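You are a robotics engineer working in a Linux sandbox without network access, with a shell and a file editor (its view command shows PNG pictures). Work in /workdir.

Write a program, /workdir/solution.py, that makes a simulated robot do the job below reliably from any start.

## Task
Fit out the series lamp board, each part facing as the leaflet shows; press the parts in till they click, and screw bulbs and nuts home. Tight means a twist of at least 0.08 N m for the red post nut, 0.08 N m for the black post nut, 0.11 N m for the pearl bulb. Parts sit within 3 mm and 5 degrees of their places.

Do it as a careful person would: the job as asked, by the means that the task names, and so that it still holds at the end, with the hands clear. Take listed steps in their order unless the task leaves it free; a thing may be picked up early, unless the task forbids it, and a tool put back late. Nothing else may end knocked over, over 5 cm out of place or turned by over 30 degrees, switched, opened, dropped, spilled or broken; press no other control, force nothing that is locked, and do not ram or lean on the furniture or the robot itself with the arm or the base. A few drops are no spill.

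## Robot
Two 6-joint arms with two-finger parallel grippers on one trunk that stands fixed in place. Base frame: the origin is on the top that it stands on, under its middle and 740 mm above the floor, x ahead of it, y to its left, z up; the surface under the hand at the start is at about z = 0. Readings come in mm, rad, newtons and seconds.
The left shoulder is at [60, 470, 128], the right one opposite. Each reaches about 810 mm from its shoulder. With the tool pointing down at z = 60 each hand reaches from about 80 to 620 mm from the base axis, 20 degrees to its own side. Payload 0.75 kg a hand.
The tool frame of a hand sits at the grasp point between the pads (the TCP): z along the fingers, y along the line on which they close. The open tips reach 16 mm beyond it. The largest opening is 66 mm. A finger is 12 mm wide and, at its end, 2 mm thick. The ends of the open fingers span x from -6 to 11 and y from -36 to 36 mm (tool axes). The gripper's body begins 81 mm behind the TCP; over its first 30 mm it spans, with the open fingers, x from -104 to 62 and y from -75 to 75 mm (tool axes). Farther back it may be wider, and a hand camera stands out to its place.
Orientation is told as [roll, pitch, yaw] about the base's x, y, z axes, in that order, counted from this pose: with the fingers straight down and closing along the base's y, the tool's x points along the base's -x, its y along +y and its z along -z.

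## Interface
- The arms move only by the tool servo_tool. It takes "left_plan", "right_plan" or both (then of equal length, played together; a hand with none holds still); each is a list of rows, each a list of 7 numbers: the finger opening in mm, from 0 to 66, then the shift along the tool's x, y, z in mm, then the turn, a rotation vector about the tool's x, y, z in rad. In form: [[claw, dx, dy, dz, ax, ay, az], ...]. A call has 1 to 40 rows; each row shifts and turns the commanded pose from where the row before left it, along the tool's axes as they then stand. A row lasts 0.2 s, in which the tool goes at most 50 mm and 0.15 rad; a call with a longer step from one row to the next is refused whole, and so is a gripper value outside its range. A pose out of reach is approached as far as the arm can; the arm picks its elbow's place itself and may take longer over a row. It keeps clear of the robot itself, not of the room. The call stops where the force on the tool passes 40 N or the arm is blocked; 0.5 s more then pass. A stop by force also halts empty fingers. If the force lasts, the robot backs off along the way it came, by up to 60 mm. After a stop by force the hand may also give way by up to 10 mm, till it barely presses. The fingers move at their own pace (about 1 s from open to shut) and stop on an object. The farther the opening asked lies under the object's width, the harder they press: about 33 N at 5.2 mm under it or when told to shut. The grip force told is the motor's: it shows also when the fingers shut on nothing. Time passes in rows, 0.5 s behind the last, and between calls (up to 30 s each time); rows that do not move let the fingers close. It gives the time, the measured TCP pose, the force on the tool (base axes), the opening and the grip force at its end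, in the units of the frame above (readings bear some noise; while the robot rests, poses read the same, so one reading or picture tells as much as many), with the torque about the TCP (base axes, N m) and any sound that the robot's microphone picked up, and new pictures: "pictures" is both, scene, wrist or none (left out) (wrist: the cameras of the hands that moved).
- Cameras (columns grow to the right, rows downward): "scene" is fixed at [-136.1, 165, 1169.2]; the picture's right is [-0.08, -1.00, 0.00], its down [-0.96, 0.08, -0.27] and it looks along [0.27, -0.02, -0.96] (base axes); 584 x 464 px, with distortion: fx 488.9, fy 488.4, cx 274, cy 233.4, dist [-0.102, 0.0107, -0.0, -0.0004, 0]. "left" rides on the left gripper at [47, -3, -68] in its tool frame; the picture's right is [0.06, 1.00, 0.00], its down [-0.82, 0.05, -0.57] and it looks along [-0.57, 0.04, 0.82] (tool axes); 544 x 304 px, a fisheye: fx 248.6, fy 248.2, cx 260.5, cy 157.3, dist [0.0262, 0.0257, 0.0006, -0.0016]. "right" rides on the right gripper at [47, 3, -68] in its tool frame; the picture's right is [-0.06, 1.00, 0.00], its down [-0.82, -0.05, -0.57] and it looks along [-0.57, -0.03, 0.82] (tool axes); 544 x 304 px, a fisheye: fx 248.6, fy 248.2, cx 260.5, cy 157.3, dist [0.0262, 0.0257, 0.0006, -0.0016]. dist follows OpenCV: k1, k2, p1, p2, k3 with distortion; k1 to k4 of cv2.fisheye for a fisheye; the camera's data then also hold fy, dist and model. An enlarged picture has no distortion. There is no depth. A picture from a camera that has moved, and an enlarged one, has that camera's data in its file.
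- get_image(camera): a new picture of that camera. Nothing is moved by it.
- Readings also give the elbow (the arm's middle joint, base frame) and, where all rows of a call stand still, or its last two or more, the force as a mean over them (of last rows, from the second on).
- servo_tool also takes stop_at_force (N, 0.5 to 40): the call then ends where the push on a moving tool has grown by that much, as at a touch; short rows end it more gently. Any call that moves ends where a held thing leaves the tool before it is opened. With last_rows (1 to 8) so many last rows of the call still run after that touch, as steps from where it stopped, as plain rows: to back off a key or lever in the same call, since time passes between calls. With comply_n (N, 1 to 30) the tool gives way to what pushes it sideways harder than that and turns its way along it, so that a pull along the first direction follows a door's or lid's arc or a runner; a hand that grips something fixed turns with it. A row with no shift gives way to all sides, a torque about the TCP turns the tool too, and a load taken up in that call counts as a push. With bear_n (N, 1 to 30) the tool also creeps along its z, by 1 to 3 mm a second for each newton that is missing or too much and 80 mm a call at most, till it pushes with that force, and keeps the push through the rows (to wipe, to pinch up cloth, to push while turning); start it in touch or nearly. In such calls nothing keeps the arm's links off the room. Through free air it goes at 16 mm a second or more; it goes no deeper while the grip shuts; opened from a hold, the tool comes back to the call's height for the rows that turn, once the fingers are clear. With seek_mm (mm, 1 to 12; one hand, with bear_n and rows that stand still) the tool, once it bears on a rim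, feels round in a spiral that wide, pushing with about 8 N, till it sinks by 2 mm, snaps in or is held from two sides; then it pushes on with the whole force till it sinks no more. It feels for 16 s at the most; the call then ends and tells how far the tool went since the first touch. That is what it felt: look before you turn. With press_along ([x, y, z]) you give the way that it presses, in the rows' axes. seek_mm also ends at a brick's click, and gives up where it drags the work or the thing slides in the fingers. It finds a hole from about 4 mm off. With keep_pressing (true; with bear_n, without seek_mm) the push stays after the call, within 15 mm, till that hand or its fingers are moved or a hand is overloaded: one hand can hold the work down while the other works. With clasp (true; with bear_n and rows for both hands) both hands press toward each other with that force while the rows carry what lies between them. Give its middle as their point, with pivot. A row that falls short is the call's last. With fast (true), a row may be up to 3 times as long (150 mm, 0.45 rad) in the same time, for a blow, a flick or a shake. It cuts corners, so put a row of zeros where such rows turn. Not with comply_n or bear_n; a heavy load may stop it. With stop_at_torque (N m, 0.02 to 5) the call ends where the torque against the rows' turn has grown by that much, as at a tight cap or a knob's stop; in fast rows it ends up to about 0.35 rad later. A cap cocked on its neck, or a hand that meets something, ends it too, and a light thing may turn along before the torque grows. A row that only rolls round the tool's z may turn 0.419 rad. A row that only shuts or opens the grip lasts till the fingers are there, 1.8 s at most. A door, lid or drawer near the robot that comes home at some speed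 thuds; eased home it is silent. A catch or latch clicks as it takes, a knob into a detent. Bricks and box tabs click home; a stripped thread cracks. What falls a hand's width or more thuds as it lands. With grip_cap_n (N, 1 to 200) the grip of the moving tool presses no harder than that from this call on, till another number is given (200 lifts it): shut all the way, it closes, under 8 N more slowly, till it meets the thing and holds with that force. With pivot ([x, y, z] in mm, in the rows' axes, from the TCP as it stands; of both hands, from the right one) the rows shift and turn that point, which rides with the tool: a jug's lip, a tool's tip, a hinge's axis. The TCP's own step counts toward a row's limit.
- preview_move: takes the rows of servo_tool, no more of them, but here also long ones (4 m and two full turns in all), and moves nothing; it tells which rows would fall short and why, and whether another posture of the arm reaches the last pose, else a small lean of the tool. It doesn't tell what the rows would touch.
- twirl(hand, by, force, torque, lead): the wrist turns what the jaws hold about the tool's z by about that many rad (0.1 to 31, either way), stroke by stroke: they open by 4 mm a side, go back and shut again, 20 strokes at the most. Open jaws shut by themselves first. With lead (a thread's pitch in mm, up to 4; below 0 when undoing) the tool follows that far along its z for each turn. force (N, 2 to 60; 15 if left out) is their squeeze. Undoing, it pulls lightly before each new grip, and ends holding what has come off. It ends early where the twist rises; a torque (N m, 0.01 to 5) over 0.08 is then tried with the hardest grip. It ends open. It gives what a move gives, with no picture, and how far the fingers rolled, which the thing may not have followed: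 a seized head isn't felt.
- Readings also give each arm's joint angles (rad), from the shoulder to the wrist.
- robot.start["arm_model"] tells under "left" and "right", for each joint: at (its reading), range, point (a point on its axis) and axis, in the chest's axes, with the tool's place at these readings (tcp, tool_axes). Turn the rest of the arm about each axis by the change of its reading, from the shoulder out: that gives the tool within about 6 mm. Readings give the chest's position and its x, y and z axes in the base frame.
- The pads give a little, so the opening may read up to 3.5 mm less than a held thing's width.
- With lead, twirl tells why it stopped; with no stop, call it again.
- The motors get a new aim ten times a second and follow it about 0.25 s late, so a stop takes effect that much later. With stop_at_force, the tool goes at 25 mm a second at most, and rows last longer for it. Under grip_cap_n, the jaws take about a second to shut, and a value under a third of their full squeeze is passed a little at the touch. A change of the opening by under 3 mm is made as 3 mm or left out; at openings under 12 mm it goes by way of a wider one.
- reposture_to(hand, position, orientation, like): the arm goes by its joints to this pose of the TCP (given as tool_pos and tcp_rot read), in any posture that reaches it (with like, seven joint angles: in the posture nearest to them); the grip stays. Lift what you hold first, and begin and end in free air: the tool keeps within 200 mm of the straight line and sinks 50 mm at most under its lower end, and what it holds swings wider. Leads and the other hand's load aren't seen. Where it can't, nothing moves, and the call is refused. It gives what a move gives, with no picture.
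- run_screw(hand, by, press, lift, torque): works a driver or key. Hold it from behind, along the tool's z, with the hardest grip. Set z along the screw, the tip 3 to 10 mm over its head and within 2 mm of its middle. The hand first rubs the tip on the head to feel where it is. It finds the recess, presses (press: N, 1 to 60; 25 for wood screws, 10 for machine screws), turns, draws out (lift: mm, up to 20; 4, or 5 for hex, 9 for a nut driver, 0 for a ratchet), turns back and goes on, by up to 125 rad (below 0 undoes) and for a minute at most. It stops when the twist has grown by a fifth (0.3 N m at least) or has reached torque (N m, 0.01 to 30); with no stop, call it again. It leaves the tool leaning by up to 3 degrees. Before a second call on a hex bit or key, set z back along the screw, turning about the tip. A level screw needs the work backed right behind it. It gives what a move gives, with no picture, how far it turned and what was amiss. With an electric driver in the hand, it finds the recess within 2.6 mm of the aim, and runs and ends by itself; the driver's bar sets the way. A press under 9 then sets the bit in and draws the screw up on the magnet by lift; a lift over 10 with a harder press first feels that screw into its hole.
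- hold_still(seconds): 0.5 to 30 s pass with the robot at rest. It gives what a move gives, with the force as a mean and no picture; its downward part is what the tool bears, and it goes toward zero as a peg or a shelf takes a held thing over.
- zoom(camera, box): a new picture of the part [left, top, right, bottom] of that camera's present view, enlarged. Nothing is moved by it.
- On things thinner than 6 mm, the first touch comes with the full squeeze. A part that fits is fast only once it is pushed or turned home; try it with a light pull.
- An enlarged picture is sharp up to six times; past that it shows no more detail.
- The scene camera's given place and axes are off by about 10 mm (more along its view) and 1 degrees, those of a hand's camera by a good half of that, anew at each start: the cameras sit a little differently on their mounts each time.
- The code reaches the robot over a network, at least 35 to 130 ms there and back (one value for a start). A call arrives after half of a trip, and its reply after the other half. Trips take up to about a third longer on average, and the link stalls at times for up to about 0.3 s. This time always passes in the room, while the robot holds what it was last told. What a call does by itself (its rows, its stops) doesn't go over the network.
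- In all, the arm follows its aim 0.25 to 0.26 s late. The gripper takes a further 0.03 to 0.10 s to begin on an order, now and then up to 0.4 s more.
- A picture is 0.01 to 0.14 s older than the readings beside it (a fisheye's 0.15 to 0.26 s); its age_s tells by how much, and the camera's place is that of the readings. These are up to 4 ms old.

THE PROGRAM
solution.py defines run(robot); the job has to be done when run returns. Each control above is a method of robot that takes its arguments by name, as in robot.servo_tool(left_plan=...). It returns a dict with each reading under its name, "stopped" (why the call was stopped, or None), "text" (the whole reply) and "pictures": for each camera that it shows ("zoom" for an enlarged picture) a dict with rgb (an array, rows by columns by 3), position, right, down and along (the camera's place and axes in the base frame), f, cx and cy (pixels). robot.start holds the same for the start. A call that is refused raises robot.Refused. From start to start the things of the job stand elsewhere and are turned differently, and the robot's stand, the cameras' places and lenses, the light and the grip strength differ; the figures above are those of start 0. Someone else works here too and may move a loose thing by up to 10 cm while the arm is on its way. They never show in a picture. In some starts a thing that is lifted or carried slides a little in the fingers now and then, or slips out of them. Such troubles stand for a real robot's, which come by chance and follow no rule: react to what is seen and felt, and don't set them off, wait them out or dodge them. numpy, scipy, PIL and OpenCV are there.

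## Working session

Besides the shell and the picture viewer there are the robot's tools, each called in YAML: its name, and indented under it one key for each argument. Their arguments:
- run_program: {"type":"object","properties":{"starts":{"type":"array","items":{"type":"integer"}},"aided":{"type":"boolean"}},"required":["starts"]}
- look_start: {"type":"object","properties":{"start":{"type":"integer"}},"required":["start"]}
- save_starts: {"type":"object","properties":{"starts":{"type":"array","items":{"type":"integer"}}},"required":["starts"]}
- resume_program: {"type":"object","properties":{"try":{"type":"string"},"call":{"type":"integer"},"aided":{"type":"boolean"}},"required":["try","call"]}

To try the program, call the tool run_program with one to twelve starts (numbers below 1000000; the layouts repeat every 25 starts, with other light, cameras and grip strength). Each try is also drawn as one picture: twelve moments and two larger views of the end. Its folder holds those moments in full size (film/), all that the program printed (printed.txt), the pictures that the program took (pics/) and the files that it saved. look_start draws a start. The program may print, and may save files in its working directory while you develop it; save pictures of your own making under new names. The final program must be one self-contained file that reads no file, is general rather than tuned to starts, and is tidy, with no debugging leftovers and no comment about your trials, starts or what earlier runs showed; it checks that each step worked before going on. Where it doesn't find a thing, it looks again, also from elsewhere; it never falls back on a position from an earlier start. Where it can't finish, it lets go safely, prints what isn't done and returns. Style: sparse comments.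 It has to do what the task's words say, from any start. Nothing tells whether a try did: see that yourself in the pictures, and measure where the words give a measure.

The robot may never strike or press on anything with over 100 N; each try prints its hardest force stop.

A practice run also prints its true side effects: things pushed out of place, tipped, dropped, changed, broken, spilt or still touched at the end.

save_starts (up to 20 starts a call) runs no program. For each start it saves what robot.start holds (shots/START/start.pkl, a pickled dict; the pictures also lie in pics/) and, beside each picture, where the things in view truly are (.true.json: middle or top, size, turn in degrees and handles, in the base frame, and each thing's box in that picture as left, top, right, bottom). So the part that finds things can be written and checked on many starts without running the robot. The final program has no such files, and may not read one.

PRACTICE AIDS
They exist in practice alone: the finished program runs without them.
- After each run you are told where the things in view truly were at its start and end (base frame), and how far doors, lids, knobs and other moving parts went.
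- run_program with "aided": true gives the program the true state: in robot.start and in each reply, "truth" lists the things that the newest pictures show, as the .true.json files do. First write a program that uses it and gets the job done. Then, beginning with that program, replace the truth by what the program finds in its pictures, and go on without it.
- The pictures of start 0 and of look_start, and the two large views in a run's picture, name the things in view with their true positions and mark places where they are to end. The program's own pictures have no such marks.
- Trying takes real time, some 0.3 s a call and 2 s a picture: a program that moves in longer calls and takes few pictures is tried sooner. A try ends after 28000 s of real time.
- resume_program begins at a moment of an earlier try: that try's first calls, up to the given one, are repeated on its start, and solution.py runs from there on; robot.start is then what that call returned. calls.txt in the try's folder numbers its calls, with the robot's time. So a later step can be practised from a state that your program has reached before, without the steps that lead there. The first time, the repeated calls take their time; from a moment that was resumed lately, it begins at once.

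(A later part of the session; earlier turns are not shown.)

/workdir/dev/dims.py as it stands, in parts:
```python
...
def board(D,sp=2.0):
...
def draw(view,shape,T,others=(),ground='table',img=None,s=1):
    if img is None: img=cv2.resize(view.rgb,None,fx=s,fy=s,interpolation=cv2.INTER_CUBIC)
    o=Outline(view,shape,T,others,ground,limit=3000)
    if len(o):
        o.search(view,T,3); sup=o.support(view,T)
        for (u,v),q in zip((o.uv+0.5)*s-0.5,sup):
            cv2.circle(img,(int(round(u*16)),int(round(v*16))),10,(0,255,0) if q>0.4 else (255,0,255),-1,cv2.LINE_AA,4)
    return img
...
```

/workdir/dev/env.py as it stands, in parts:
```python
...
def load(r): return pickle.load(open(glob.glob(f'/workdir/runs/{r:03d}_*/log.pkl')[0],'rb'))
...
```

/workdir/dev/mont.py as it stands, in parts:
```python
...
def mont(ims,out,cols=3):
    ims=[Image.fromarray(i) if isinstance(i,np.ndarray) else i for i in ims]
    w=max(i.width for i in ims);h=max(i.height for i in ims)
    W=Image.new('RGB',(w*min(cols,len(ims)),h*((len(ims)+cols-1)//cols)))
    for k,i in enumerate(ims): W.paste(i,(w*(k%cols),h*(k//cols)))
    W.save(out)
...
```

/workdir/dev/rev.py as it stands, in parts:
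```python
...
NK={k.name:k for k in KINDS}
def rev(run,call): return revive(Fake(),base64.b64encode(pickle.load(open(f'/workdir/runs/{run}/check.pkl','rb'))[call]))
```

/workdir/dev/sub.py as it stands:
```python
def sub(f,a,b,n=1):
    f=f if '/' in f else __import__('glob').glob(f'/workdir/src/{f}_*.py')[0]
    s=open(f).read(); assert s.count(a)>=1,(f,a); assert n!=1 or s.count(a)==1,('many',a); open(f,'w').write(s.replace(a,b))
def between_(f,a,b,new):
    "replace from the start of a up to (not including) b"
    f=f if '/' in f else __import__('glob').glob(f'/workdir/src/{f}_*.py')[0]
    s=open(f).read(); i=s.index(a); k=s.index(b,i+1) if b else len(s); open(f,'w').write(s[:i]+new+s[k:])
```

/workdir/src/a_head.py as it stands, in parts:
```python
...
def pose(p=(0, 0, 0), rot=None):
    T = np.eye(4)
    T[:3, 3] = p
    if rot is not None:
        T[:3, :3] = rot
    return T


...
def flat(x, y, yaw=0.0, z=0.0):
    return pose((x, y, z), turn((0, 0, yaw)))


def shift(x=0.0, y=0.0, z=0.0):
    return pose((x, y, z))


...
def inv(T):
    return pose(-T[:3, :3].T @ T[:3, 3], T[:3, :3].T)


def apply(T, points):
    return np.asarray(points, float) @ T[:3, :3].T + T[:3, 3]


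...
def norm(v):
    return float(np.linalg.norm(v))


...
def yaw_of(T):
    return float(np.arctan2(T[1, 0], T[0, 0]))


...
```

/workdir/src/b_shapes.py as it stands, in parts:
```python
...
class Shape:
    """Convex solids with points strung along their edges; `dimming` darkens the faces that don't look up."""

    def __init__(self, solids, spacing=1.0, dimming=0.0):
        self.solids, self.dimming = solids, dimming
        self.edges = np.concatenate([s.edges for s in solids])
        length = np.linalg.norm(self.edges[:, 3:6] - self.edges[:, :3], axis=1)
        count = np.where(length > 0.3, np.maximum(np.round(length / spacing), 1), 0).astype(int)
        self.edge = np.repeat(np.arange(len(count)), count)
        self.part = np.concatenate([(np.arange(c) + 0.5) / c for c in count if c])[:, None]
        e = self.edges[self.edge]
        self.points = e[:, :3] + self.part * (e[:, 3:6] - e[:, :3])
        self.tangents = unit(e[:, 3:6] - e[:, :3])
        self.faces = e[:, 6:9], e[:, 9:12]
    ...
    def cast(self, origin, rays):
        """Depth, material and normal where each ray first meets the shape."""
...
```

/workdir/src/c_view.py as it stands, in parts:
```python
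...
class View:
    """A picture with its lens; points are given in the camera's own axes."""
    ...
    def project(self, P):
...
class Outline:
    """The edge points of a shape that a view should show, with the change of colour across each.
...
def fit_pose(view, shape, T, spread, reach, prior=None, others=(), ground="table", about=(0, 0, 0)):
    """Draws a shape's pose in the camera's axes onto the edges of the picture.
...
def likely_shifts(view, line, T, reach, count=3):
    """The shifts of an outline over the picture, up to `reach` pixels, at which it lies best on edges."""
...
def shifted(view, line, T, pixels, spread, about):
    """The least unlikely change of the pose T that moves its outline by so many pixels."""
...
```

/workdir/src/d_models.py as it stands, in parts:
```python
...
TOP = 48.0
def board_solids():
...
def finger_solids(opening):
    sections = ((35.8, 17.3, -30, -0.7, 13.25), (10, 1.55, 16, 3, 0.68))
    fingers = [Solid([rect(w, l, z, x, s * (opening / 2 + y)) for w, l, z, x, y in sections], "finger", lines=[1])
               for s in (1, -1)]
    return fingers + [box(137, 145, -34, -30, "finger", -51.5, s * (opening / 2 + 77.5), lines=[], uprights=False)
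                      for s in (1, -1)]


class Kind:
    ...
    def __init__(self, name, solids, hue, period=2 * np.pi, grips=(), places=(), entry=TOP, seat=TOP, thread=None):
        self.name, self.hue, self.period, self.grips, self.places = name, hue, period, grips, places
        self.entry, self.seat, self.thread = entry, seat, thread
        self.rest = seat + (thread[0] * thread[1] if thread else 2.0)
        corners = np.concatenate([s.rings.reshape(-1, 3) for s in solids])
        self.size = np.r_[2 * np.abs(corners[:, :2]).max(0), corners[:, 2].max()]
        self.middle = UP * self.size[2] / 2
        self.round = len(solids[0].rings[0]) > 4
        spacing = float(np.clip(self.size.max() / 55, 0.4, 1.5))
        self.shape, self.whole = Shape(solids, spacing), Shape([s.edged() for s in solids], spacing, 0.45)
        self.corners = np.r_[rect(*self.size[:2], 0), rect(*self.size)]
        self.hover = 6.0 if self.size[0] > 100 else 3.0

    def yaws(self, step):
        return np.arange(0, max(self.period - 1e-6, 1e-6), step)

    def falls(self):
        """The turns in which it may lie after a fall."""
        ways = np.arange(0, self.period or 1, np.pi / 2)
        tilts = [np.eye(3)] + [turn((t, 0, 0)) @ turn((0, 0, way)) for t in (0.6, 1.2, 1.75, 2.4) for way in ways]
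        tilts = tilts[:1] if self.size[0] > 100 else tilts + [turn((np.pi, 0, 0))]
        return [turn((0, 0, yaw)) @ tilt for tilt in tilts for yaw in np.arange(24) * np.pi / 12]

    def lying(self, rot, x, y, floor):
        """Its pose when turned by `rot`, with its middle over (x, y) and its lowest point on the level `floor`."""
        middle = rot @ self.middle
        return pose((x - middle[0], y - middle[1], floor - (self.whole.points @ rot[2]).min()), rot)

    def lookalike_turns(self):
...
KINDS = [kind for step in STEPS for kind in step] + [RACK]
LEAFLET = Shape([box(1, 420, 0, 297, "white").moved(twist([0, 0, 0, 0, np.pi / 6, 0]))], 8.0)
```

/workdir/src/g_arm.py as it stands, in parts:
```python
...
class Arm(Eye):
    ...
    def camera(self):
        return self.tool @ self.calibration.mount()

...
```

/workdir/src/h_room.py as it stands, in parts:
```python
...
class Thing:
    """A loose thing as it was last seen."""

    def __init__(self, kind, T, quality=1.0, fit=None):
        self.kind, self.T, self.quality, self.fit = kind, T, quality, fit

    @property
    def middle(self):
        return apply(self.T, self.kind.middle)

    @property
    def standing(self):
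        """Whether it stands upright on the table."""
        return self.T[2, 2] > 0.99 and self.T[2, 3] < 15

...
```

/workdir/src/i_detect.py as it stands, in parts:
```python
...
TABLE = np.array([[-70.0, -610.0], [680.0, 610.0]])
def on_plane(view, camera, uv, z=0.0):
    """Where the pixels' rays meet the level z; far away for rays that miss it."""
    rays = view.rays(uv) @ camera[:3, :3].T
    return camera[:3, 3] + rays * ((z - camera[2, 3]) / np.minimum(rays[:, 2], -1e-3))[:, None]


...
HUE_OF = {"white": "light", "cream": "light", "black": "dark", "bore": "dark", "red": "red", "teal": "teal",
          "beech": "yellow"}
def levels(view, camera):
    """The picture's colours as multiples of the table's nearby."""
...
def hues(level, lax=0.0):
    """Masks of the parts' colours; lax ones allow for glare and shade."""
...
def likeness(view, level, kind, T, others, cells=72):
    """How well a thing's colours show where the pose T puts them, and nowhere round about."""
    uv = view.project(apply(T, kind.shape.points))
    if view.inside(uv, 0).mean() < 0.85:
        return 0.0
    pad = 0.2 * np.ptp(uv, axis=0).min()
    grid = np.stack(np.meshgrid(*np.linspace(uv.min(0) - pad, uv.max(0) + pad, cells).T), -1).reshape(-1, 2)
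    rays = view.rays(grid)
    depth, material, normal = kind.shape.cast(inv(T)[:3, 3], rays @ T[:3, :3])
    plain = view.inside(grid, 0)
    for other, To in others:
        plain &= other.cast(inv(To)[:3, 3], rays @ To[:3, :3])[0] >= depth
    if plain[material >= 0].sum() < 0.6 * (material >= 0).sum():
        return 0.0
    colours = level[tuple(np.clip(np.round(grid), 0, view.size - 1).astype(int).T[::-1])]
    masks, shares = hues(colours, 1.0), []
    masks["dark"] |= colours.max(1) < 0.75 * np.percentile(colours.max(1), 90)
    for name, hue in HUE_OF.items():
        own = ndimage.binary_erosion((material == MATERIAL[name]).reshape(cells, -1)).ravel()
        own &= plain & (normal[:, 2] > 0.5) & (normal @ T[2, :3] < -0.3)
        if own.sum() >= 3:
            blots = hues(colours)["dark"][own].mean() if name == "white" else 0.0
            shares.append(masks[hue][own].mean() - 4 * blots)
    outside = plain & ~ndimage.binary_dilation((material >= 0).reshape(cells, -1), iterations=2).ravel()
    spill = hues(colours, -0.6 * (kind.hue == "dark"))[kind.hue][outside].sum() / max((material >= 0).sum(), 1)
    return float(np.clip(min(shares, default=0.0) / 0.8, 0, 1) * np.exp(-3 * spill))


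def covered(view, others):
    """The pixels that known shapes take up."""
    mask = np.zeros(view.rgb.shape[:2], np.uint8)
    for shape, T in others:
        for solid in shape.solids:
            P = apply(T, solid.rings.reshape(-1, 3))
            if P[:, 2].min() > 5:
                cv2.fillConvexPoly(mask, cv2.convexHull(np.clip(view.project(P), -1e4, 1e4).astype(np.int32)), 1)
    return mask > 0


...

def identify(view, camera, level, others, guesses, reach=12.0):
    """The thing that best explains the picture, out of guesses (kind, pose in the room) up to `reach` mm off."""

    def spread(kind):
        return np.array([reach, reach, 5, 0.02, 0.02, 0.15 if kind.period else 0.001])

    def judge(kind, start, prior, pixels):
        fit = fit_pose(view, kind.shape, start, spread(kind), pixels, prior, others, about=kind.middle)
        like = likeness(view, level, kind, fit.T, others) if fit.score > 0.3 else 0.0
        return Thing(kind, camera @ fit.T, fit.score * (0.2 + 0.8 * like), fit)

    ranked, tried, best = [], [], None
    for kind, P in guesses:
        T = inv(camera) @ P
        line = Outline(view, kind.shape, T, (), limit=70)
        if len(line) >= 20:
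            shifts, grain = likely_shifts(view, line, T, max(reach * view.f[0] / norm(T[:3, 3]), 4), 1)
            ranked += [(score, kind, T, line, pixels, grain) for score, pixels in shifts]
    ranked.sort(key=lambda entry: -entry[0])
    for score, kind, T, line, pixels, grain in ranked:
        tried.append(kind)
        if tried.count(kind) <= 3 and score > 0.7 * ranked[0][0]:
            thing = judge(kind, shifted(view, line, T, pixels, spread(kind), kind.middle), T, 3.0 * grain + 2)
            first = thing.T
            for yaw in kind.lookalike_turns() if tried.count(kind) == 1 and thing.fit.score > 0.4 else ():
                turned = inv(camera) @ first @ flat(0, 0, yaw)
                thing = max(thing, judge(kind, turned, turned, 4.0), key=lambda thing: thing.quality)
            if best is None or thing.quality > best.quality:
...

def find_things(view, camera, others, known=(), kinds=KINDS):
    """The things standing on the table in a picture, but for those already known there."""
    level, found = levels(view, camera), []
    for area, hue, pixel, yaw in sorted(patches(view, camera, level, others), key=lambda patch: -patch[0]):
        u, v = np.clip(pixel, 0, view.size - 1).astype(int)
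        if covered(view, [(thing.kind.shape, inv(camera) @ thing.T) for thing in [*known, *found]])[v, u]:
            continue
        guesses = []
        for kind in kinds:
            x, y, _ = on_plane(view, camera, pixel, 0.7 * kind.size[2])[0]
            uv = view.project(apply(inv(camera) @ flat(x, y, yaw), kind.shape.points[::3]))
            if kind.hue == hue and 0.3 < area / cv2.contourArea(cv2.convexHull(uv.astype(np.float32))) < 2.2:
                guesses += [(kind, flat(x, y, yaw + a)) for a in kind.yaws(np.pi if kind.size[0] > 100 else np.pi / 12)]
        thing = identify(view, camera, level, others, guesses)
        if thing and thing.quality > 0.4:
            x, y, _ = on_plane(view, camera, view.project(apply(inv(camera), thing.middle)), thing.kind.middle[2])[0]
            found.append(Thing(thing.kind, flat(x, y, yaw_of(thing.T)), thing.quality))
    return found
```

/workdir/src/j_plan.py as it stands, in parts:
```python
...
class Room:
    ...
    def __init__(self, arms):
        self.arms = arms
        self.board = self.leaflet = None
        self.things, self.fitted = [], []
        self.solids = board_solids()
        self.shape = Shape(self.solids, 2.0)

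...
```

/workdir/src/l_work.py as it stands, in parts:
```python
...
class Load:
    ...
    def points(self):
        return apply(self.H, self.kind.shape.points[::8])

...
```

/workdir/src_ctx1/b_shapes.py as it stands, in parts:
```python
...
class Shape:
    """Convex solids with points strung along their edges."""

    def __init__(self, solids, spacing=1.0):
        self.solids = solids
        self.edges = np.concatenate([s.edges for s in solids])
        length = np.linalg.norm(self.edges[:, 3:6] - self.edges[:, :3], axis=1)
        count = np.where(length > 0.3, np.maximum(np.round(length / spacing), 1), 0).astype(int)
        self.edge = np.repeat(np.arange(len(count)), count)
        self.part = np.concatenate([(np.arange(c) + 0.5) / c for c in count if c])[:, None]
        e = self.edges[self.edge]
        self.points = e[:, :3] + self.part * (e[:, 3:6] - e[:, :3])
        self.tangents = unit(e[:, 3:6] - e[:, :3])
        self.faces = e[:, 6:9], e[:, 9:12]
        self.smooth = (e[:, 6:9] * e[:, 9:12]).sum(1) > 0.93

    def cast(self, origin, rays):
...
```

```bash
cd /workdir && nproc && ls -d --time-style=full-iso -l runs/02[3-7]* | awk '{print $7,$9}' && for r in runs/025_*; do ls -l --time-style=full-iso $r/calls.txt $r/dbg.txt | awk '{print $7,$9}'; cat $r/printed.txt | head -5; done; cat dev/t32.py dev/rev.py dev/env.py dev/sub.py mk.sh res.sh dev/sum.sh
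```

```text
2
11:19:51.231021249 runs/023_start4
11:13:45.231037685 runs/023_start5
11:39:50.986967369 runs/024_start4
12:01:13.094909791 runs/025_start6
12:10:06.254885847 runs/025_start7
11:48:29.038944104 runs/025_start8
12:14:02.094875256 runs/026_start6
12:31:39.494827769 runs/027_start7
00:00:00.000000000 runs/025_start6/calls.txt
12:00:47.806456214 runs/025_start6/dbg.txt
aborted
setbacks 6
real 1127 in calls 1075
00:00:00.000000000 runs/025_start7/calls.txt
12:09:31.362899740 runs/025_start7/dbg.txt
failed switch module it is nowhere to be seen
setbacks 4
real 1651 in calls 1577
00:00:00.000000000 runs/025_start8/calls.txt
11:48:17.916238412 runs/025_start8/dbg.txt
aborted
setbacks 6
real 380 in calls 336
exec(open('/workdir/dev/rev.py').read())
L=load(27)
def others_of(e):
    o=[(BOARD,inv(e['cam'])@e['board']),(LEAFLET,inv(e['cam'])@e['leaflet'])]
    if 'mount' in e: o+=[(Shape(finger_solids(e['op']),0.7),inv(e['mount']))]
    return o
if __name__=='__main__':
  ims=[]
  for i,k,uv,fl in ((25,SWITCH,(160,212),0),(30,PILOT,(138,212),0),(35,FUSE,(197,207),0),(45,KNOB,(147,275),0),(75,SWITCH,(147,152),TOP),(80,FUSE,(180,202),TOP),(84,FUSE,(226,192),TOP),(70,AMMETER,(260,70),0)):
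    e=L[i]; v=View(e['pic']); cam=e['cam']; o=others_of(e); uv=np.array(uv)*v.size/320
    x,y,_=on_plane(v,cam,uv,fl+10)[0]; t0=time.time(); R=[]
    for rot in k.falls():
        T=inv(cam)@k.lying(rot,x,y,fl); line=Outline(v,k.whole,T,(),'wood' if fl else 'table',limit=70)
        if len(line)>=20:
            sh,grain=likely_shifts(v,line,T,12*v.f[0]/norm(T[:3,3]),1); R+=[(s,T,line,p,grain) for s,p in sh]
    R.sort(key=lambda r:-r[0]); t1=time.time(); F=[]
    sp=np.array([10,10,10,.25,.25,.25])
    for s,T,line,p,grain in R[:14]:
        f=fit_pose(v,k.whole,shifted(v,line,T,p,sp*[1,1,1,.1,.1,.1],k.middle),sp,3.*grain+2,T,o,about=k.middle); F.append(f)
    b=max(F,key=lambda f:f.score); P=cam@b.T
    print(k.name,round(t1-t0,1),round(time.time()-t1,1),np.round([r[0] for r in R[:3]],2),np.round([f.score for f in F],2),'tilt',round(np.degrees(np.arccos(P[2,2]))),'low',apply(P,k.whole.points)[:,2].min().round(1))
    im=draw(v,k.whole,b.T,o,s=1); im=np.array(im); c=v.project(apply(b.T,k.middle)).astype(int); h=int(40*v.f[0]/b.T[2,3]); im=np.pad(im,((h,h),(h,h),(0,0)))
    ims.append(cv2.resize(im[c[1]:c[1]+2*h,c[0]:c[0]+2*h],(380,380),interpolation=cv2.INTER_CUBIC))
  mont(ims,'pics/m.png',4)
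exec(open('/workdir/dev/env.py').read())
import zlib,base64
_h=open('/workdir/dev/hooks.py').read(); _d=dbg
exec(_h[_h.index('class Counter'):_h.index('def dump')].replace('_pk','pickle').replace('_zl','zlib').replace('_b64','base64').replace('_tm','time'))
class Fake: start={}; Refused=Exception
NK={k.name:k for k in KINDS}
def rev(run,call): return revive(Fake(),base64.b64encode(pickle.load(open(f'/workdir/runs/{run}/check.pkl','rb'))[call]))
import glob,pickle,sys,json,time
from scipy.optimize import least_squares
for f in sorted(glob.glob('/workdir/src/[a-y]_*.py')): exec(compile(open(f).read(),f,'exec'))
exec(open('/workdir/dev/dims.py').read()); exec(open('/workdir/dev/mont.py').read().split("if __name__")[0])
np.set_printoptions(suppress=True,linewidth=160,precision=2)
def load(r): return pickle.load(open(glob.glob(f'/workdir/runs/{r:03d}_*/log.pkl')[0],'rb'))
def dbg(*a): pass
def keep(*a,**k): return 0
def deg(v): return np.asarray(v)*[1,1,1,57.3,57.3,57.3]
exec(open('/workdir/dev/truth.py').read())
BOARD=Shape(board_solids(),2.0)
KD=dict(zip(('switch','pilot','socket','cover','voltmeter','ammeter','knob','fuse','red nut','black nut','bulb','rack'),KINDS)); SHAPES={k:v.shape for k,v in KD.items()}; KN={v:k for k,v in KD.items()}
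def runs(r,s=None): return sorted(glob.glob(f'/workdir/runs/{r:03d}_start*'))
def loadpic(f):
    d=json.load(open(f[:-4]+'.json')); d['rgb']=np.array(Image.open(f).convert('RGB')); return d
def dbg_heard(r): pass
def sub(f,a,b,n=1):
    f=f if '/' in f else __import__('glob').glob(f'/workdir/src/{f}_*.py')[0]
    s=open(f).read(); assert s.count(a)>=1,(f,a); assert n!=1 or s.count(a)==1,('many',a); open(f,'w').write(s.replace(a,b))
def between_(f,a,b,new):
    "replace from the start of a up to (not including) b"
    f=f if '/' in f else __import__('glob').glob(f'/workdir/src/{f}_*.py')[0]
    s=open(f).read(); i=s.index(a); k=s.index(b,i+1) if b else len(s); open(f,'w').write(s[:i]+new+s[k:])
#!/bin/bash
cat src/[a-y]_*.py dev/hooks.py "$@" > solution.py; python3 -m py_compile solution.py && wc -l solution.py
#!/bin/bash
# ./res.sh RUNDIR CALL [ONLY-list]  -> solution.py resuming from that checkpoint
python3 - "$@" <<'PY'
import sys,pickle,base64
s=open('dev/e11.py').read()
s=s.replace('BLOB=None','BLOB='+repr(base64.b64encode(pickle.load(open(f'runs/{sys.argv[1]}/check.pkl','rb'))[int(sys.argv[2])]).decode()))
if len(sys.argv)>3: s=s.replace('ONLY=None','ONLY='+sys.argv[3])
open('/tmp/e.py','w').write(s)
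PY
./mk.sh /tmp/e.py
#!/bin/bash
# dev/sum.sh RUNNO : one-screen digest of each try
for d in /workdir/runs/$1_start*; do echo "## $(basename $d) $(tail -1 $d/dbg.txt | cut -c1-50)"
awk '/^==/{p=$0; sub(/clock.*/,"",p)} /SETBACK|POPPED|DEFEAT|HALT|REGRIP|LOST|anew|crossing|refused|thud|crack/{print substr(p,4) ":" substr($0,1,130)} /snug/{s=s " " $2} /^==/{if(s!="")t=t " |" s; s=""} END{print "snug" t}' $d/dbg.txt | tr -s ' ' | uniq; done
```

```bash
cd /workdir && cat dev/e17.py; cat dev/t30.py | head -50; grep -n "==" runs/027_start7/dbg.txt | head -30
```

```text
def tr_of(r):
    t=r.get('truth'); return t['things'] if isinstance(t,dict) else t
def run(robot):
    j=Fitter(Counter(robot)); room=j.room
    try:
        j.get_bearings(); j.survey(KINDS); done=[]
        for n,(kind,onboard) in enumerate([(SWITCH,0),(PILOT,0),(FUSE,0),(SOCKET,0),(KNOB,0),(RED_NUT,0),(BLACK_NUT,0),(BULB,0),(VOLTMETER,0),(AMMETER,0),(SWITCH,(-100,-20)),(FUSE,(40,-50)),(BULB,(100,-40))]):
            try:
                offers=[]
                for th in room.things:
                    if th.kind is kind and th not in done:
                        for arm in j.arms:
                            for g in grasps_of(kind):
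                                if g.lean==-0.4 and (g.width==max(x[1] for x in kind.grips)) and g.depth<20:
                                    Q=th.T if not onboard else room.board@flat(*onboard,0,TOP+10)
                                    c=room.rate(arm,th.T@g.T,g.opening,room.blocks(th),room.own_blocks())
                                    if c==np.inf: continue
                                    for yaw in np.arange(12)*np.pi/6:
                                        T=shift(z=35)@Q@flat(0,0,yaw)@g.T; tip=pose(apply(T,TIP),T[:3,:3]); T=tip@twist([0,0,0,0,1.2,0])@inv(tip)@T
                                        offers.append((c+room.rate(arm,T,g.opening,room.blocks(th),room.own_blocks()),th,arm,g,T))
                c,th,arm,g,T=min(offers,key=lambda o:o[0])
                dbg('==',kind.name,c)
                if c==np.inf: continue
                j.pick(th,Route(0,arm,g,None,False))
                j.travel(arm,T); P=j.load.T; arm.grip(66); j.load=None
                spot=apply(P,kind.middle)*(1,1,0)+UP*(TOP if onboard else 0)
                t=Thing(kind,flat(*spot[:2])); room.things.append(t); done.append(t)
                out=unit((spot-arm.shoulder)*(1,1,0))
                for turned,h,rad in ((0,230,110),(1.3,200,60)):
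                    j.travel(arm,gaze(spot-out*70+UP*h,spot,bearing(out)+turned,arm.calibration.mount()))
                    view=arm.look(around(spot,rad))
                    r=j.robot.get_image(camera=arm.name)
                    keep('tip',view,kind=kind.name,cam=arm.camera,op=arm.opening,mount=arm.calibration.mount(),board=room.board,leaflet=room.leaflet,spot=spot,truth=tr_of(r),things=[(x.kind.name,x.T) for x in room.things if x not in done],fitted=[])
                checkpoint(j,'dropped '+kind.name)
            except Setback as e: dbg('  SETBACK',e); j.load=None
        j.make_way(None)
        for x in (120,460):
            for y in (-470,-160,160,470): keep('tipscene',j.scene.look(around((x,y,0),200)),cam=j.scene.camera,board=room.board,leaflet=room.leaflet)
        checkpoint(j,'end')
    finally: dump(j.robot)
exec(open('/workdir/dev/rev.py').read())
for run,call,kind,ai in (('025_start6',546,BLACK_NUT,1),('025_start8',144,PILOT,0)):
    j=rev(run,call); r=j.room; arm=j.arms[ai]
    th=[t for t in r.things if t.kind is kind][0]; print(kind.name,th.T[:2,3],'shoulder',arm.shoulder,norm((th.T[:3,3]-arm.shoulder)[:2]))
    rows=[]
    for g in grasps_of(kind):
        T=th.T@g.T; pts=apply(T,hand_points(g.opening)); q=arm.calibration.joints(T)
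        m=np.minimum(q - JOINT_RANGE[:, 0], JOINT_RANGE[:, 1] - q)
        rows.append((gap(pts,r.own_blocks(),26),gap(pts,r.blocks(th),14),m.min(),m.argmin(),g.lean,g.width,r.rate(arm,T,g.opening,r.blocks(th),r.own_blocks()),q))
    for x in sorted(rows,key=lambda x:-x[0])[:8]: print(np.round(x[:7],2),x[7])
36:== switch module 2.63
41:== dropped switch module call 59 clock 143.40
42:== pilot lamp module 2.07
47:== dropped pilot lamp module call 73 clock 175.70
48:== fuse carrier 4.58
53:== dropped fuse carrier call 90 clock 217.50
54:== three-pin module 2.27
60:== dropped three-pin module call 106 clock 253.90
61:== knob 0.79
66:== dropped knob call 125 clock 289.10
67:== red nut 3.29
72:== dropped red nut call 139 clock 316.90
73:== black nut 0.53
78:== dropped black nut call 157 clock 348.80
79:== bulb 1.82
84:== dropped bulb call 171 clock 381.20
85:== voltmeter 0.90
90:== dropped voltmeter call 189 clock 414.20
91:== ammeter 2.13
96:== dropped ammeter call 204 clock 443.50
97:== switch module 2.97
102:== dropped switch module call 222 clock 479.60
103:== fuse carrier 10.88
108:== dropped fuse carrier call 239 clock 510.70
109:== bulb 2.79
114:== dropped bulb call 254 clock 548.50
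115:== end call 263 clock 553.50
```

```bash
cd /workdir && cp -r src src_bak7 && cat > /tmp/ed.py <<'EOF'
exec(open('/workdir/dev/sub.py').read())
sub('b','''    """Convex solids with points strung along their edges; `dimming` darkens the faces that don't look up."""

    def __init__(self, solids, spacing=1.0, dimming=0.0):
        self.solids, self.dimming = solids, dimming
''','''    """Convex solids with points strung along their edges.

    `dimming` darkens the faces that don't look up; on a shape that `bears`, things may lie.
    """

    def __init__(self, solids, spacing=1.0, dimming=0.0, bears=False):
        self.solids, self.dimming, self.bears = solids, dimming, bears
''')
sub('j','self.shape = Shape(self.solids, 2.0)','self.shape = Shape(self.solids, 2.0, bears=True)',2)
sub('d','''        self.hover = 6.0 if self.size[0] > 100 else 3.0
''','''        self.hover = 6.0 if self.size[0] > 100 else 3.0
        self.tipping = np.arctan2(np.ptp(solids[0].rings[0, :, :2], axis=0).min(), 1.1 * self.size[2])
''')
sub('d','''    def lying(self, rot, x, y, floor):
        """Its pose when turned by `rot`, with its middle over (x, y) and its lowest point on the level `floor`."""
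        middle = rot @ self.middle
        return pose((x - middle[0], y - middle[1], floor - (self.whole.points @ rot[2]).min()), rot)
''','''    def lowest(self, T):
        return float((self.whole.points @ T[2, :3]).min() + T[2, 3])

    def lying(self, rot, x, y, floor):
        """Its pose when turned by `rot`, with its middle over (x, y) and its lowest point on the level `floor`."""
        middle = rot @ self.middle
        return pose((x - middle[0], y - middle[1], floor - self.lowest(pose(rot=rot))), rot)
''')
sub('h','''    def __init__(self, kind, T, quality=1.0, fit=None):
        self.kind, self.T, self.quality, self.fit = kind, T, quality, fit
''','''    def __init__(self, kind, T, quality=1.0, fit=None):
        self.kind, self.T, self.quality, self.fit = kind, T, quality, fit

    @property
    def floor(self):
        """The level on which it rests."""
        return TOP if self.kind.lowest(self.T) > TOP / 2 else 0.0
''')
sub('h','return self.T[2, 2] > 0.99 and self.T[2, 3] < 15','return self.T[2, 2] > 0.99 and not self.floor')

# ---- detection
sub('i','''    depth, material, normal = kind.shape.cast(inv(T)[:3, 3], rays @ T[:3, :3])
    plain =''','''    depth, material, normal = kind.shape.cast(inv(T)[:3, 3], rays @ T[:3, :3])
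    lit = (normal @ (view.told[2, :3] @ T[:3, :3]) > 0.5) & (normal @ T[2, :3] < -0.3)
    plain =''')
sub('i','own &= plain & (normal[:, 2] > 0.5) & (normal @ T[2, :3] < -0.3)','own &= plain & lit')
between_('i','def covered(','def identify(','''def covered(view, others, hue=None):
    """The pixels that known shapes take up; of a shape that bears, only its solids of the given hue count."""
    mask = np.zeros(view.rgb.shape[:2], np.uint8)
    for shape, T in others:
        for solid in shape.solids:
            P = apply(T, solid.rings.reshape(-1, 3))
            if P[:, 2].min() > 5 and not (hue and shape.bears and HUE_OF.get(solid.material) != hue):
                cv2.fillConvexPoly(mask, cv2.convexHull(np.clip(view.project(P), -1e4, 1e4).astype(np.int32)), 1)
    return mask > 0


def blots(view, camera, mask, grain=2):
    """The patches of a mask that may be things: their area, middle pixel and direction."""
    mask = cv2.morphologyEx(mask.astype(np.uint8), cv2.MORPH_OPEN, np.ones((grain, grain)))
    for contour in cv2.findContours(mask, cv2.RETR_EXTERNAL, cv2.CHAIN_APPROX_NONE)[0]:
        hull = cv2.convexHull(contour)
        middle, size, angle = cv2.minAreaRect(on_plane(view, camera, hull, 15.0)[:, :2].astype(np.float32))
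        if len(contour) > 20 and (TABLE[0] < middle).all() and (middle < TABLE[1]).all() and min(size) > 9:
            yaw = np.radians(angle) + (np.pi / 2 if size[1] > size[0] else 0)
            yield cv2.contourArea(hull), view.project(apply(inv(camera), np.r_[middle, 15.0])), yaw


def explained(view, camera, things, pixel):
    u, v = np.clip(pixel, 0, view.size - 1).astype(int)
    return covered(view, [(thing.kind.shape, inv(camera) @ thing.T) for thing in things])[v, u]


def area_seen(view, kind, T):
    return cv2.contourArea(cv2.convexHull(view.project(apply(T, kind.shape.points[::3])).astype(np.float32)))


def rank_guesses(view, camera, guesses, reach, whole=False):
    """Guesses (kind, pose in the room) with the shift that lays each best on the picture's edges, the best first."""
    ranked = []
    for kind, P in guesses:
        T = inv(camera) @ P
        line = Outline(view, kind.whole if whole else kind.shape, T, (), "wood" if P[2, 3] > TOP - 1 else "table", 70)
        if len(line) >= 20:
            shifts, grain = likely_shifts(view, line, T, max(reach * view.f[0] / norm(T[:3, 3]), 4), 1)
            ranked += [(score, kind, T, line, pixels, grain) for score, pixels in shifts]
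    return sorted(ranked, key=lambda entry: -entry[0])


''')
between_('i','    ranked, tried, best = [], [], None','    for score, kind, T, line, pixels, grain in ranked:','''    ranked, tried, best = rank_guesses(view, camera, guesses, reach), [], None
''')
between_('i','def find_things(',None,'''def find_things(view, camera, level, others, known):
    """The things standing on the table in a picture, but for those already known there."""
    free, found = ~covered(view, others), []
    patches = [(*blot, hue) for hue, mask in hues(level).items() for blot in blots(view, camera, mask & free)]
    for area, pixel, yaw, hue in sorted(patches, key=lambda patch: -patch[0]):
        if explained(view, camera, known + found, pixel):
            continue
        guesses = []
        for kind in KINDS:
            x, y, _ = on_plane(view, camera, pixel, 0.7 * kind.size[2])[0]
            if kind.hue == hue and 0.3 < area / area_seen(view, kind, inv(camera) @ flat(x, y, yaw)) < 2.2:
                guesses += [(kind, flat(x, y, yaw + a)) for a in kind.yaws(np.pi if kind.size[0] > 100 else np.pi / 12)]
        thing = identify(view, camera, level, others, guesses)
        if thing and thing.quality > 0.4:
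            x, y, _ = on_plane(view, camera, view.project(apply(inv(camera), thing.middle)), thing.kind.middle[2])[0]
            found.append(Thing(thing.kind, flat(x, y, yaw_of(thing.T)), thing.quality))
    return found


def find_fallen(view, camera, level, others, known, kind, board):
    """The things of a kind that lie any way up in a picture, on the table or on the board."""
    grain = max(2, round(3 * view.f[0] / camera[2, 3]))
    taken = [(thing.kind.shape, inv(camera) @ thing.T) for thing in known]
    patches, found = [], []
    for hue in {kind.hue, HUE_OF.get(kind.shape.solids[0].material, kind.hue)}:
        free = ~ndimage.binary_dilation(covered(view, others + taken, hue), iterations=max(grain // 2, 1))
        patches += blots(view, camera, hues(level)[hue] & free, grain)
    for area, pixel, _ in sorted(patches, key=lambda patch: -patch[0])[:8]:
        over_board = (np.abs(apply(inv(board), on_plane(view, camera, pixel, TOP + 10)[0])[:2]) < (182, 102)).all()
        floor = TOP if over_board else 0.0
        x, y, _ = on_plane(view, camera, pixel, floor + 0.6 * kind.size.min())[0]
        if explained(view, camera, found, pixel) or not 0.15 < area / area_seen(view, kind, inv(camera) @ flat(x, y, 0, floor)) < 6:
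            continue
        guesses = [(kind, kind.lying(rot, x, y, floor)) for rot in kind.falls()]
        spread, things = np.array([10, 10, 10, 0.25, 0.25, 0.25]), []
        for _, _, T, line, pixels, coarse in rank_guesses(view, camera, guesses, 0.3 * kind.size.max() + 4, True)[:20]:
            start = shifted(view, line, T, pixels, spread * [1, 1, 1, 0.1, 0.1, 0.1], kind.middle)
            fit = fit_pose(view, kind.whole, start, spread, 3.0 * coarse + 2, T, others + taken, about=kind.middle)
            if fit.score > 0.3:
                like = likeness(view, level, kind, fit.T, others + taken)
                things.append(Thing(kind, camera @ fit.T, fit.score * (0.2 + 0.8 * like)))
        thing = max(things, key=lambda thing: thing.quality, default=None)
        if thing and thing.quality > 0.3:
            ray, high = thing.middle - camera[:3, 3], kind.lowest(thing.T) - floor
            if abs(high) < 6 or not over_board:
                thing.T = shift(*-ray * high / ray[2]) @ thing.T
            found.append(thing)
    return found


''')
sub('i','''            blots = hues(colours)["dark"][own].mean() if name == "white" else 0.0
            shares.append(masks[hue][own].mean() - 4 * blots)''','''            stains = hues(colours)["dark"][own].mean() if name == "white" else 0.0
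            shares.append(masks[hue][own].mean() - 4 * stains)''')
EOF
python3 /tmp/ed.py && cat > dev/t33.py <<'EOF'
exec(open('/workdir/dev/rev.py').read())
L=load(27); BB=Shape(board_solids(),2.0,bears=True)
def others_of(e):
    o=[(BB,inv(e['cam'])@e['board']),(LEAFLET,inv(e['cam'])@e['leaflet'])]
    if 'mount' in e: o+=[(Shape(finger_solids(e['op']),0.7),inv(e['mount']))]
    return o
ims=[]
idx=[i for i,e in enumerate(L) if e['tag']=='tip']
if len(sys.argv)>1: idx=[int(a) for a in sys.argv[1:]]
for i in idx:
    e=L[i]; k=NK[e['kind']]; v=View(e['pic']); cam=e['cam']; o=others_of(e); t0=time.time()
    known=[Thing(NK[n],T) for n,T in e['things']]; lev=levels(v,cam)
    F=find_fallen(v,cam,lev,o,known,k,e['board'])
    print(i,k.name,round(time.time()-t0,1),[(round(t.quality,2),np.round(t.middle).tolist(),round(np.degrees(np.arccos(t.T[2,2]))),round(k.lowest(t.T))) for t in F])
    im=np.array(v.rgb)
    if F:
        b=max(F,key=lambda t:t.quality); im=np.array(draw(v,k.whole,inv(cam)@b.T,o,s=1))
    ims.append(cv2.resize(im,(300,300),interpolation=cv2.INTER_CUBIC))
mont(ims,'pics/m.png',6)
EOF
python3 dev/t33.py
```

```text
24 switch module 2.8 [(0.76, [543.0, 230.0, 13.0], 96, 0)]
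25 switch module 5.7 [(0.68, [542.0, 229.0, 13.0], 98, 0)]
29 pilot lamp module 2.2 [(0.68, [72.0, 117.0, 13.0], 100, 0)]
30 pilot lamp module 2.3 [(0.64, [72.0, 118.0, 13.0], 100, 0)]
34 fuse carrier 6.7 [(0.73, [150.0, -94.0, 10.0], 102, 0), (0.52, [78.0, 114.0, 23.0], 102, 0)]
35 fuse carrier 3.4 [(0.68, [150.0, -94.0, 9.0], 99, 0)]
39 three-pin module 5.7 [(0.62, [385.0, 223.0, 12.0], 0, 0), (0.51, [607.0, 166.0, 25.0], 73, 0)]
40 three-pin module 2.7 []
44 knob 5.8 [(0.48, [361.0, -445.0, 13.0], 151, 0)]
45 knob 3.0 [(0.38, [360.0, -443.0, 10.0], 176, 0)]
49 red nut 1.2 [(0.73, [287.0, -499.0, 9.0], 2, 0)]
50 red nut 1.1 [(0.63, [287.0, -499.0, 9.0], 1, 0)]
54 black nut 4.3 [(0.77, [176.0, -192.0, 11.0], 168, 0), (0.44, [255.0, -258.0, 82.0], 75, 72), (0.41, [161.0, -118.0, 12.0], 32, 0)]
55 black nut 1.0 [(0.71, [177.0, -191.0, 9.0], 2, 0)]
59 bulb 1.7 [(0.79, [461.0, -172.0, 32.0], 132, 0)]
60 bulb 0.1 []
64 voltmeter 8.6 [(0.91, [288.0, -359.0, 13.0], 0, 0), (0.44, [406.0, -246.0, 25.0], 55, 0)]
65 voltmeter 2.7 [(0.9, [288.0, -359.0, 13.0], 0, 0)]
69 ammeter 8.2 [(0.4, [444.0, -435.0, 31.0], 87, 0), (0.46, [474.0, -477.0, 30.0], 109, 0), (0.63, [460.0, -475.0, 23.0], 67, 0)]
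70 ammeter 5.3 []
74 switch module 2.7 [(0.61, [298.0, 31.0, 61.0], 101, 48)]
75 switch module 5.5 [(0.59, [298.0, 32.0, 60.0], 101, 48)]
79 fuse carrier 10.9 [(0.72, [291.0, -96.0, 57.0], 99, 48), (0.34, [290.0, -373.0, 18.0], 25, 0), (0.35, [461.0, -502.0, 24.0], 63, 0)]
80 fuse carrier 2.9 [(0.72, [290.0, -94.0, 57.0], 99, 48)]
84 bulb 4.1 [(0.34, [298.0, 31.0, 93.0], 159, 57)]
85 bulb 0.1 []
```

View /workdir/pics/m.png

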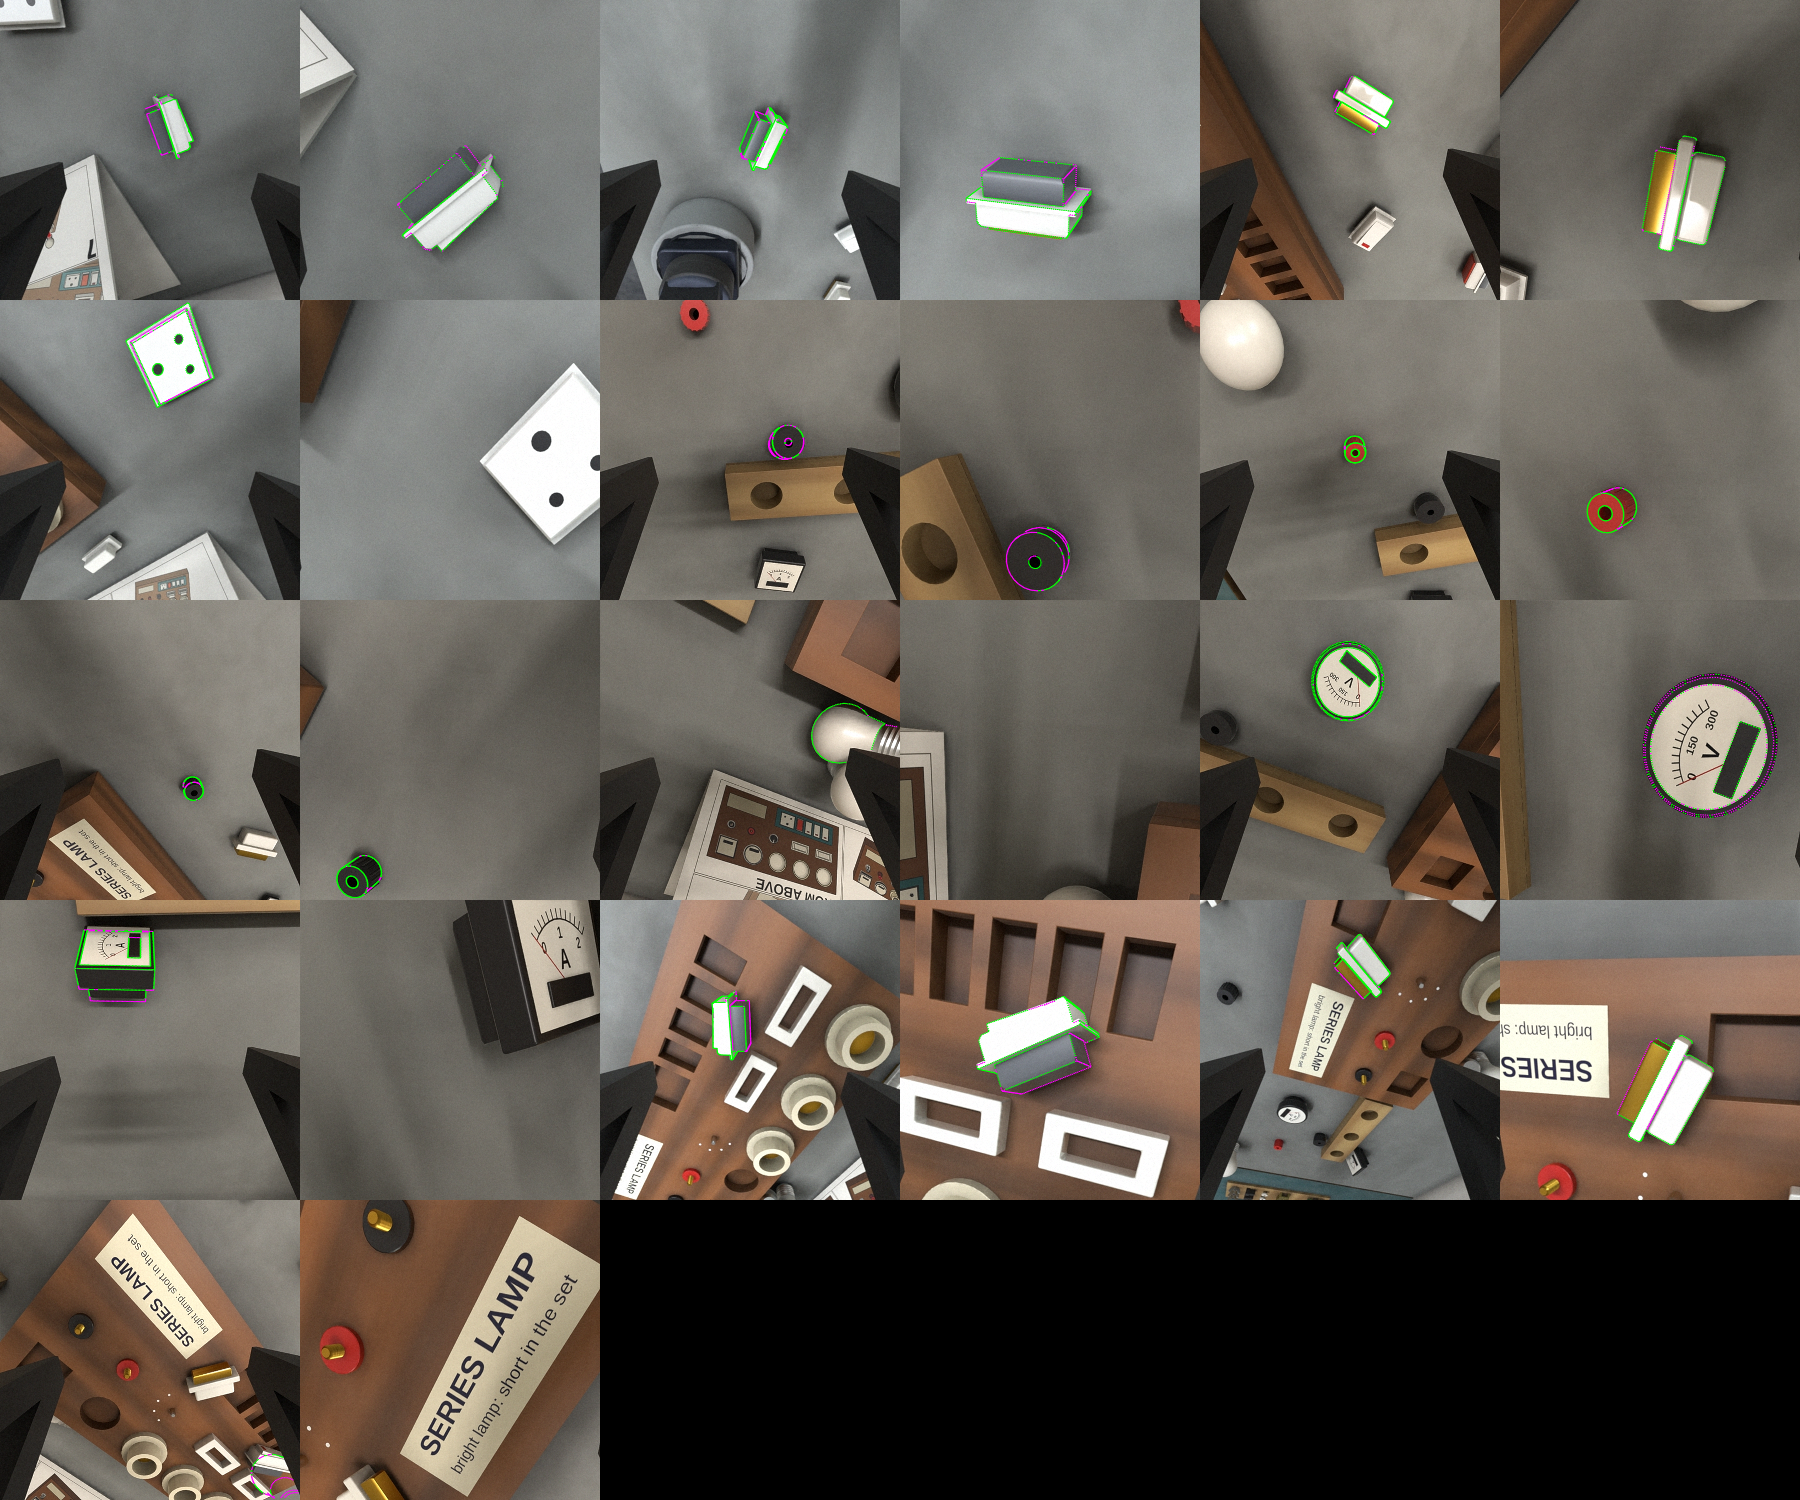

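```bash
cd /workdir && cat > /tmp/k.py <<'EOF'
exec(open('/workdir/dev/rev.py').read())
L=load(27); ims=[]
for i,(u,v,h) in ((45,(147,270,50)),(44,(197,152,30)),(49,(244,220,30))):
    im=L[i]['pic']['rgb']; s=im.shape[0]/320; print(im.shape); u,v,h=[int(a*s) for a in (u,v,h)]
    im=np.pad(im,((h,h),(h,h),(0,0)))[v:v+2*h,u:u+2*h]
    im=(255*(im/255.)**0.55).astype(np.uint8)
    ims.append(cv2.resize(im,(500,500),interpolation=cv2.INTER_CUBIC))
mont(ims,'pics/m.png',3)
print([ (x['name'],x['centre'],x['size'],x.get('tilt')) for x in L[45]['truth'] if 'knob' in x['name']])
EOF
python3 /tmp/k.py
```

```text
(544, 544, 3)
(544, 544, 3)
(544, 544, 3)
[('pointer knob', [349.0, -445.0, 9.0], [26.0, 26.0, 18.0], 180)]
```

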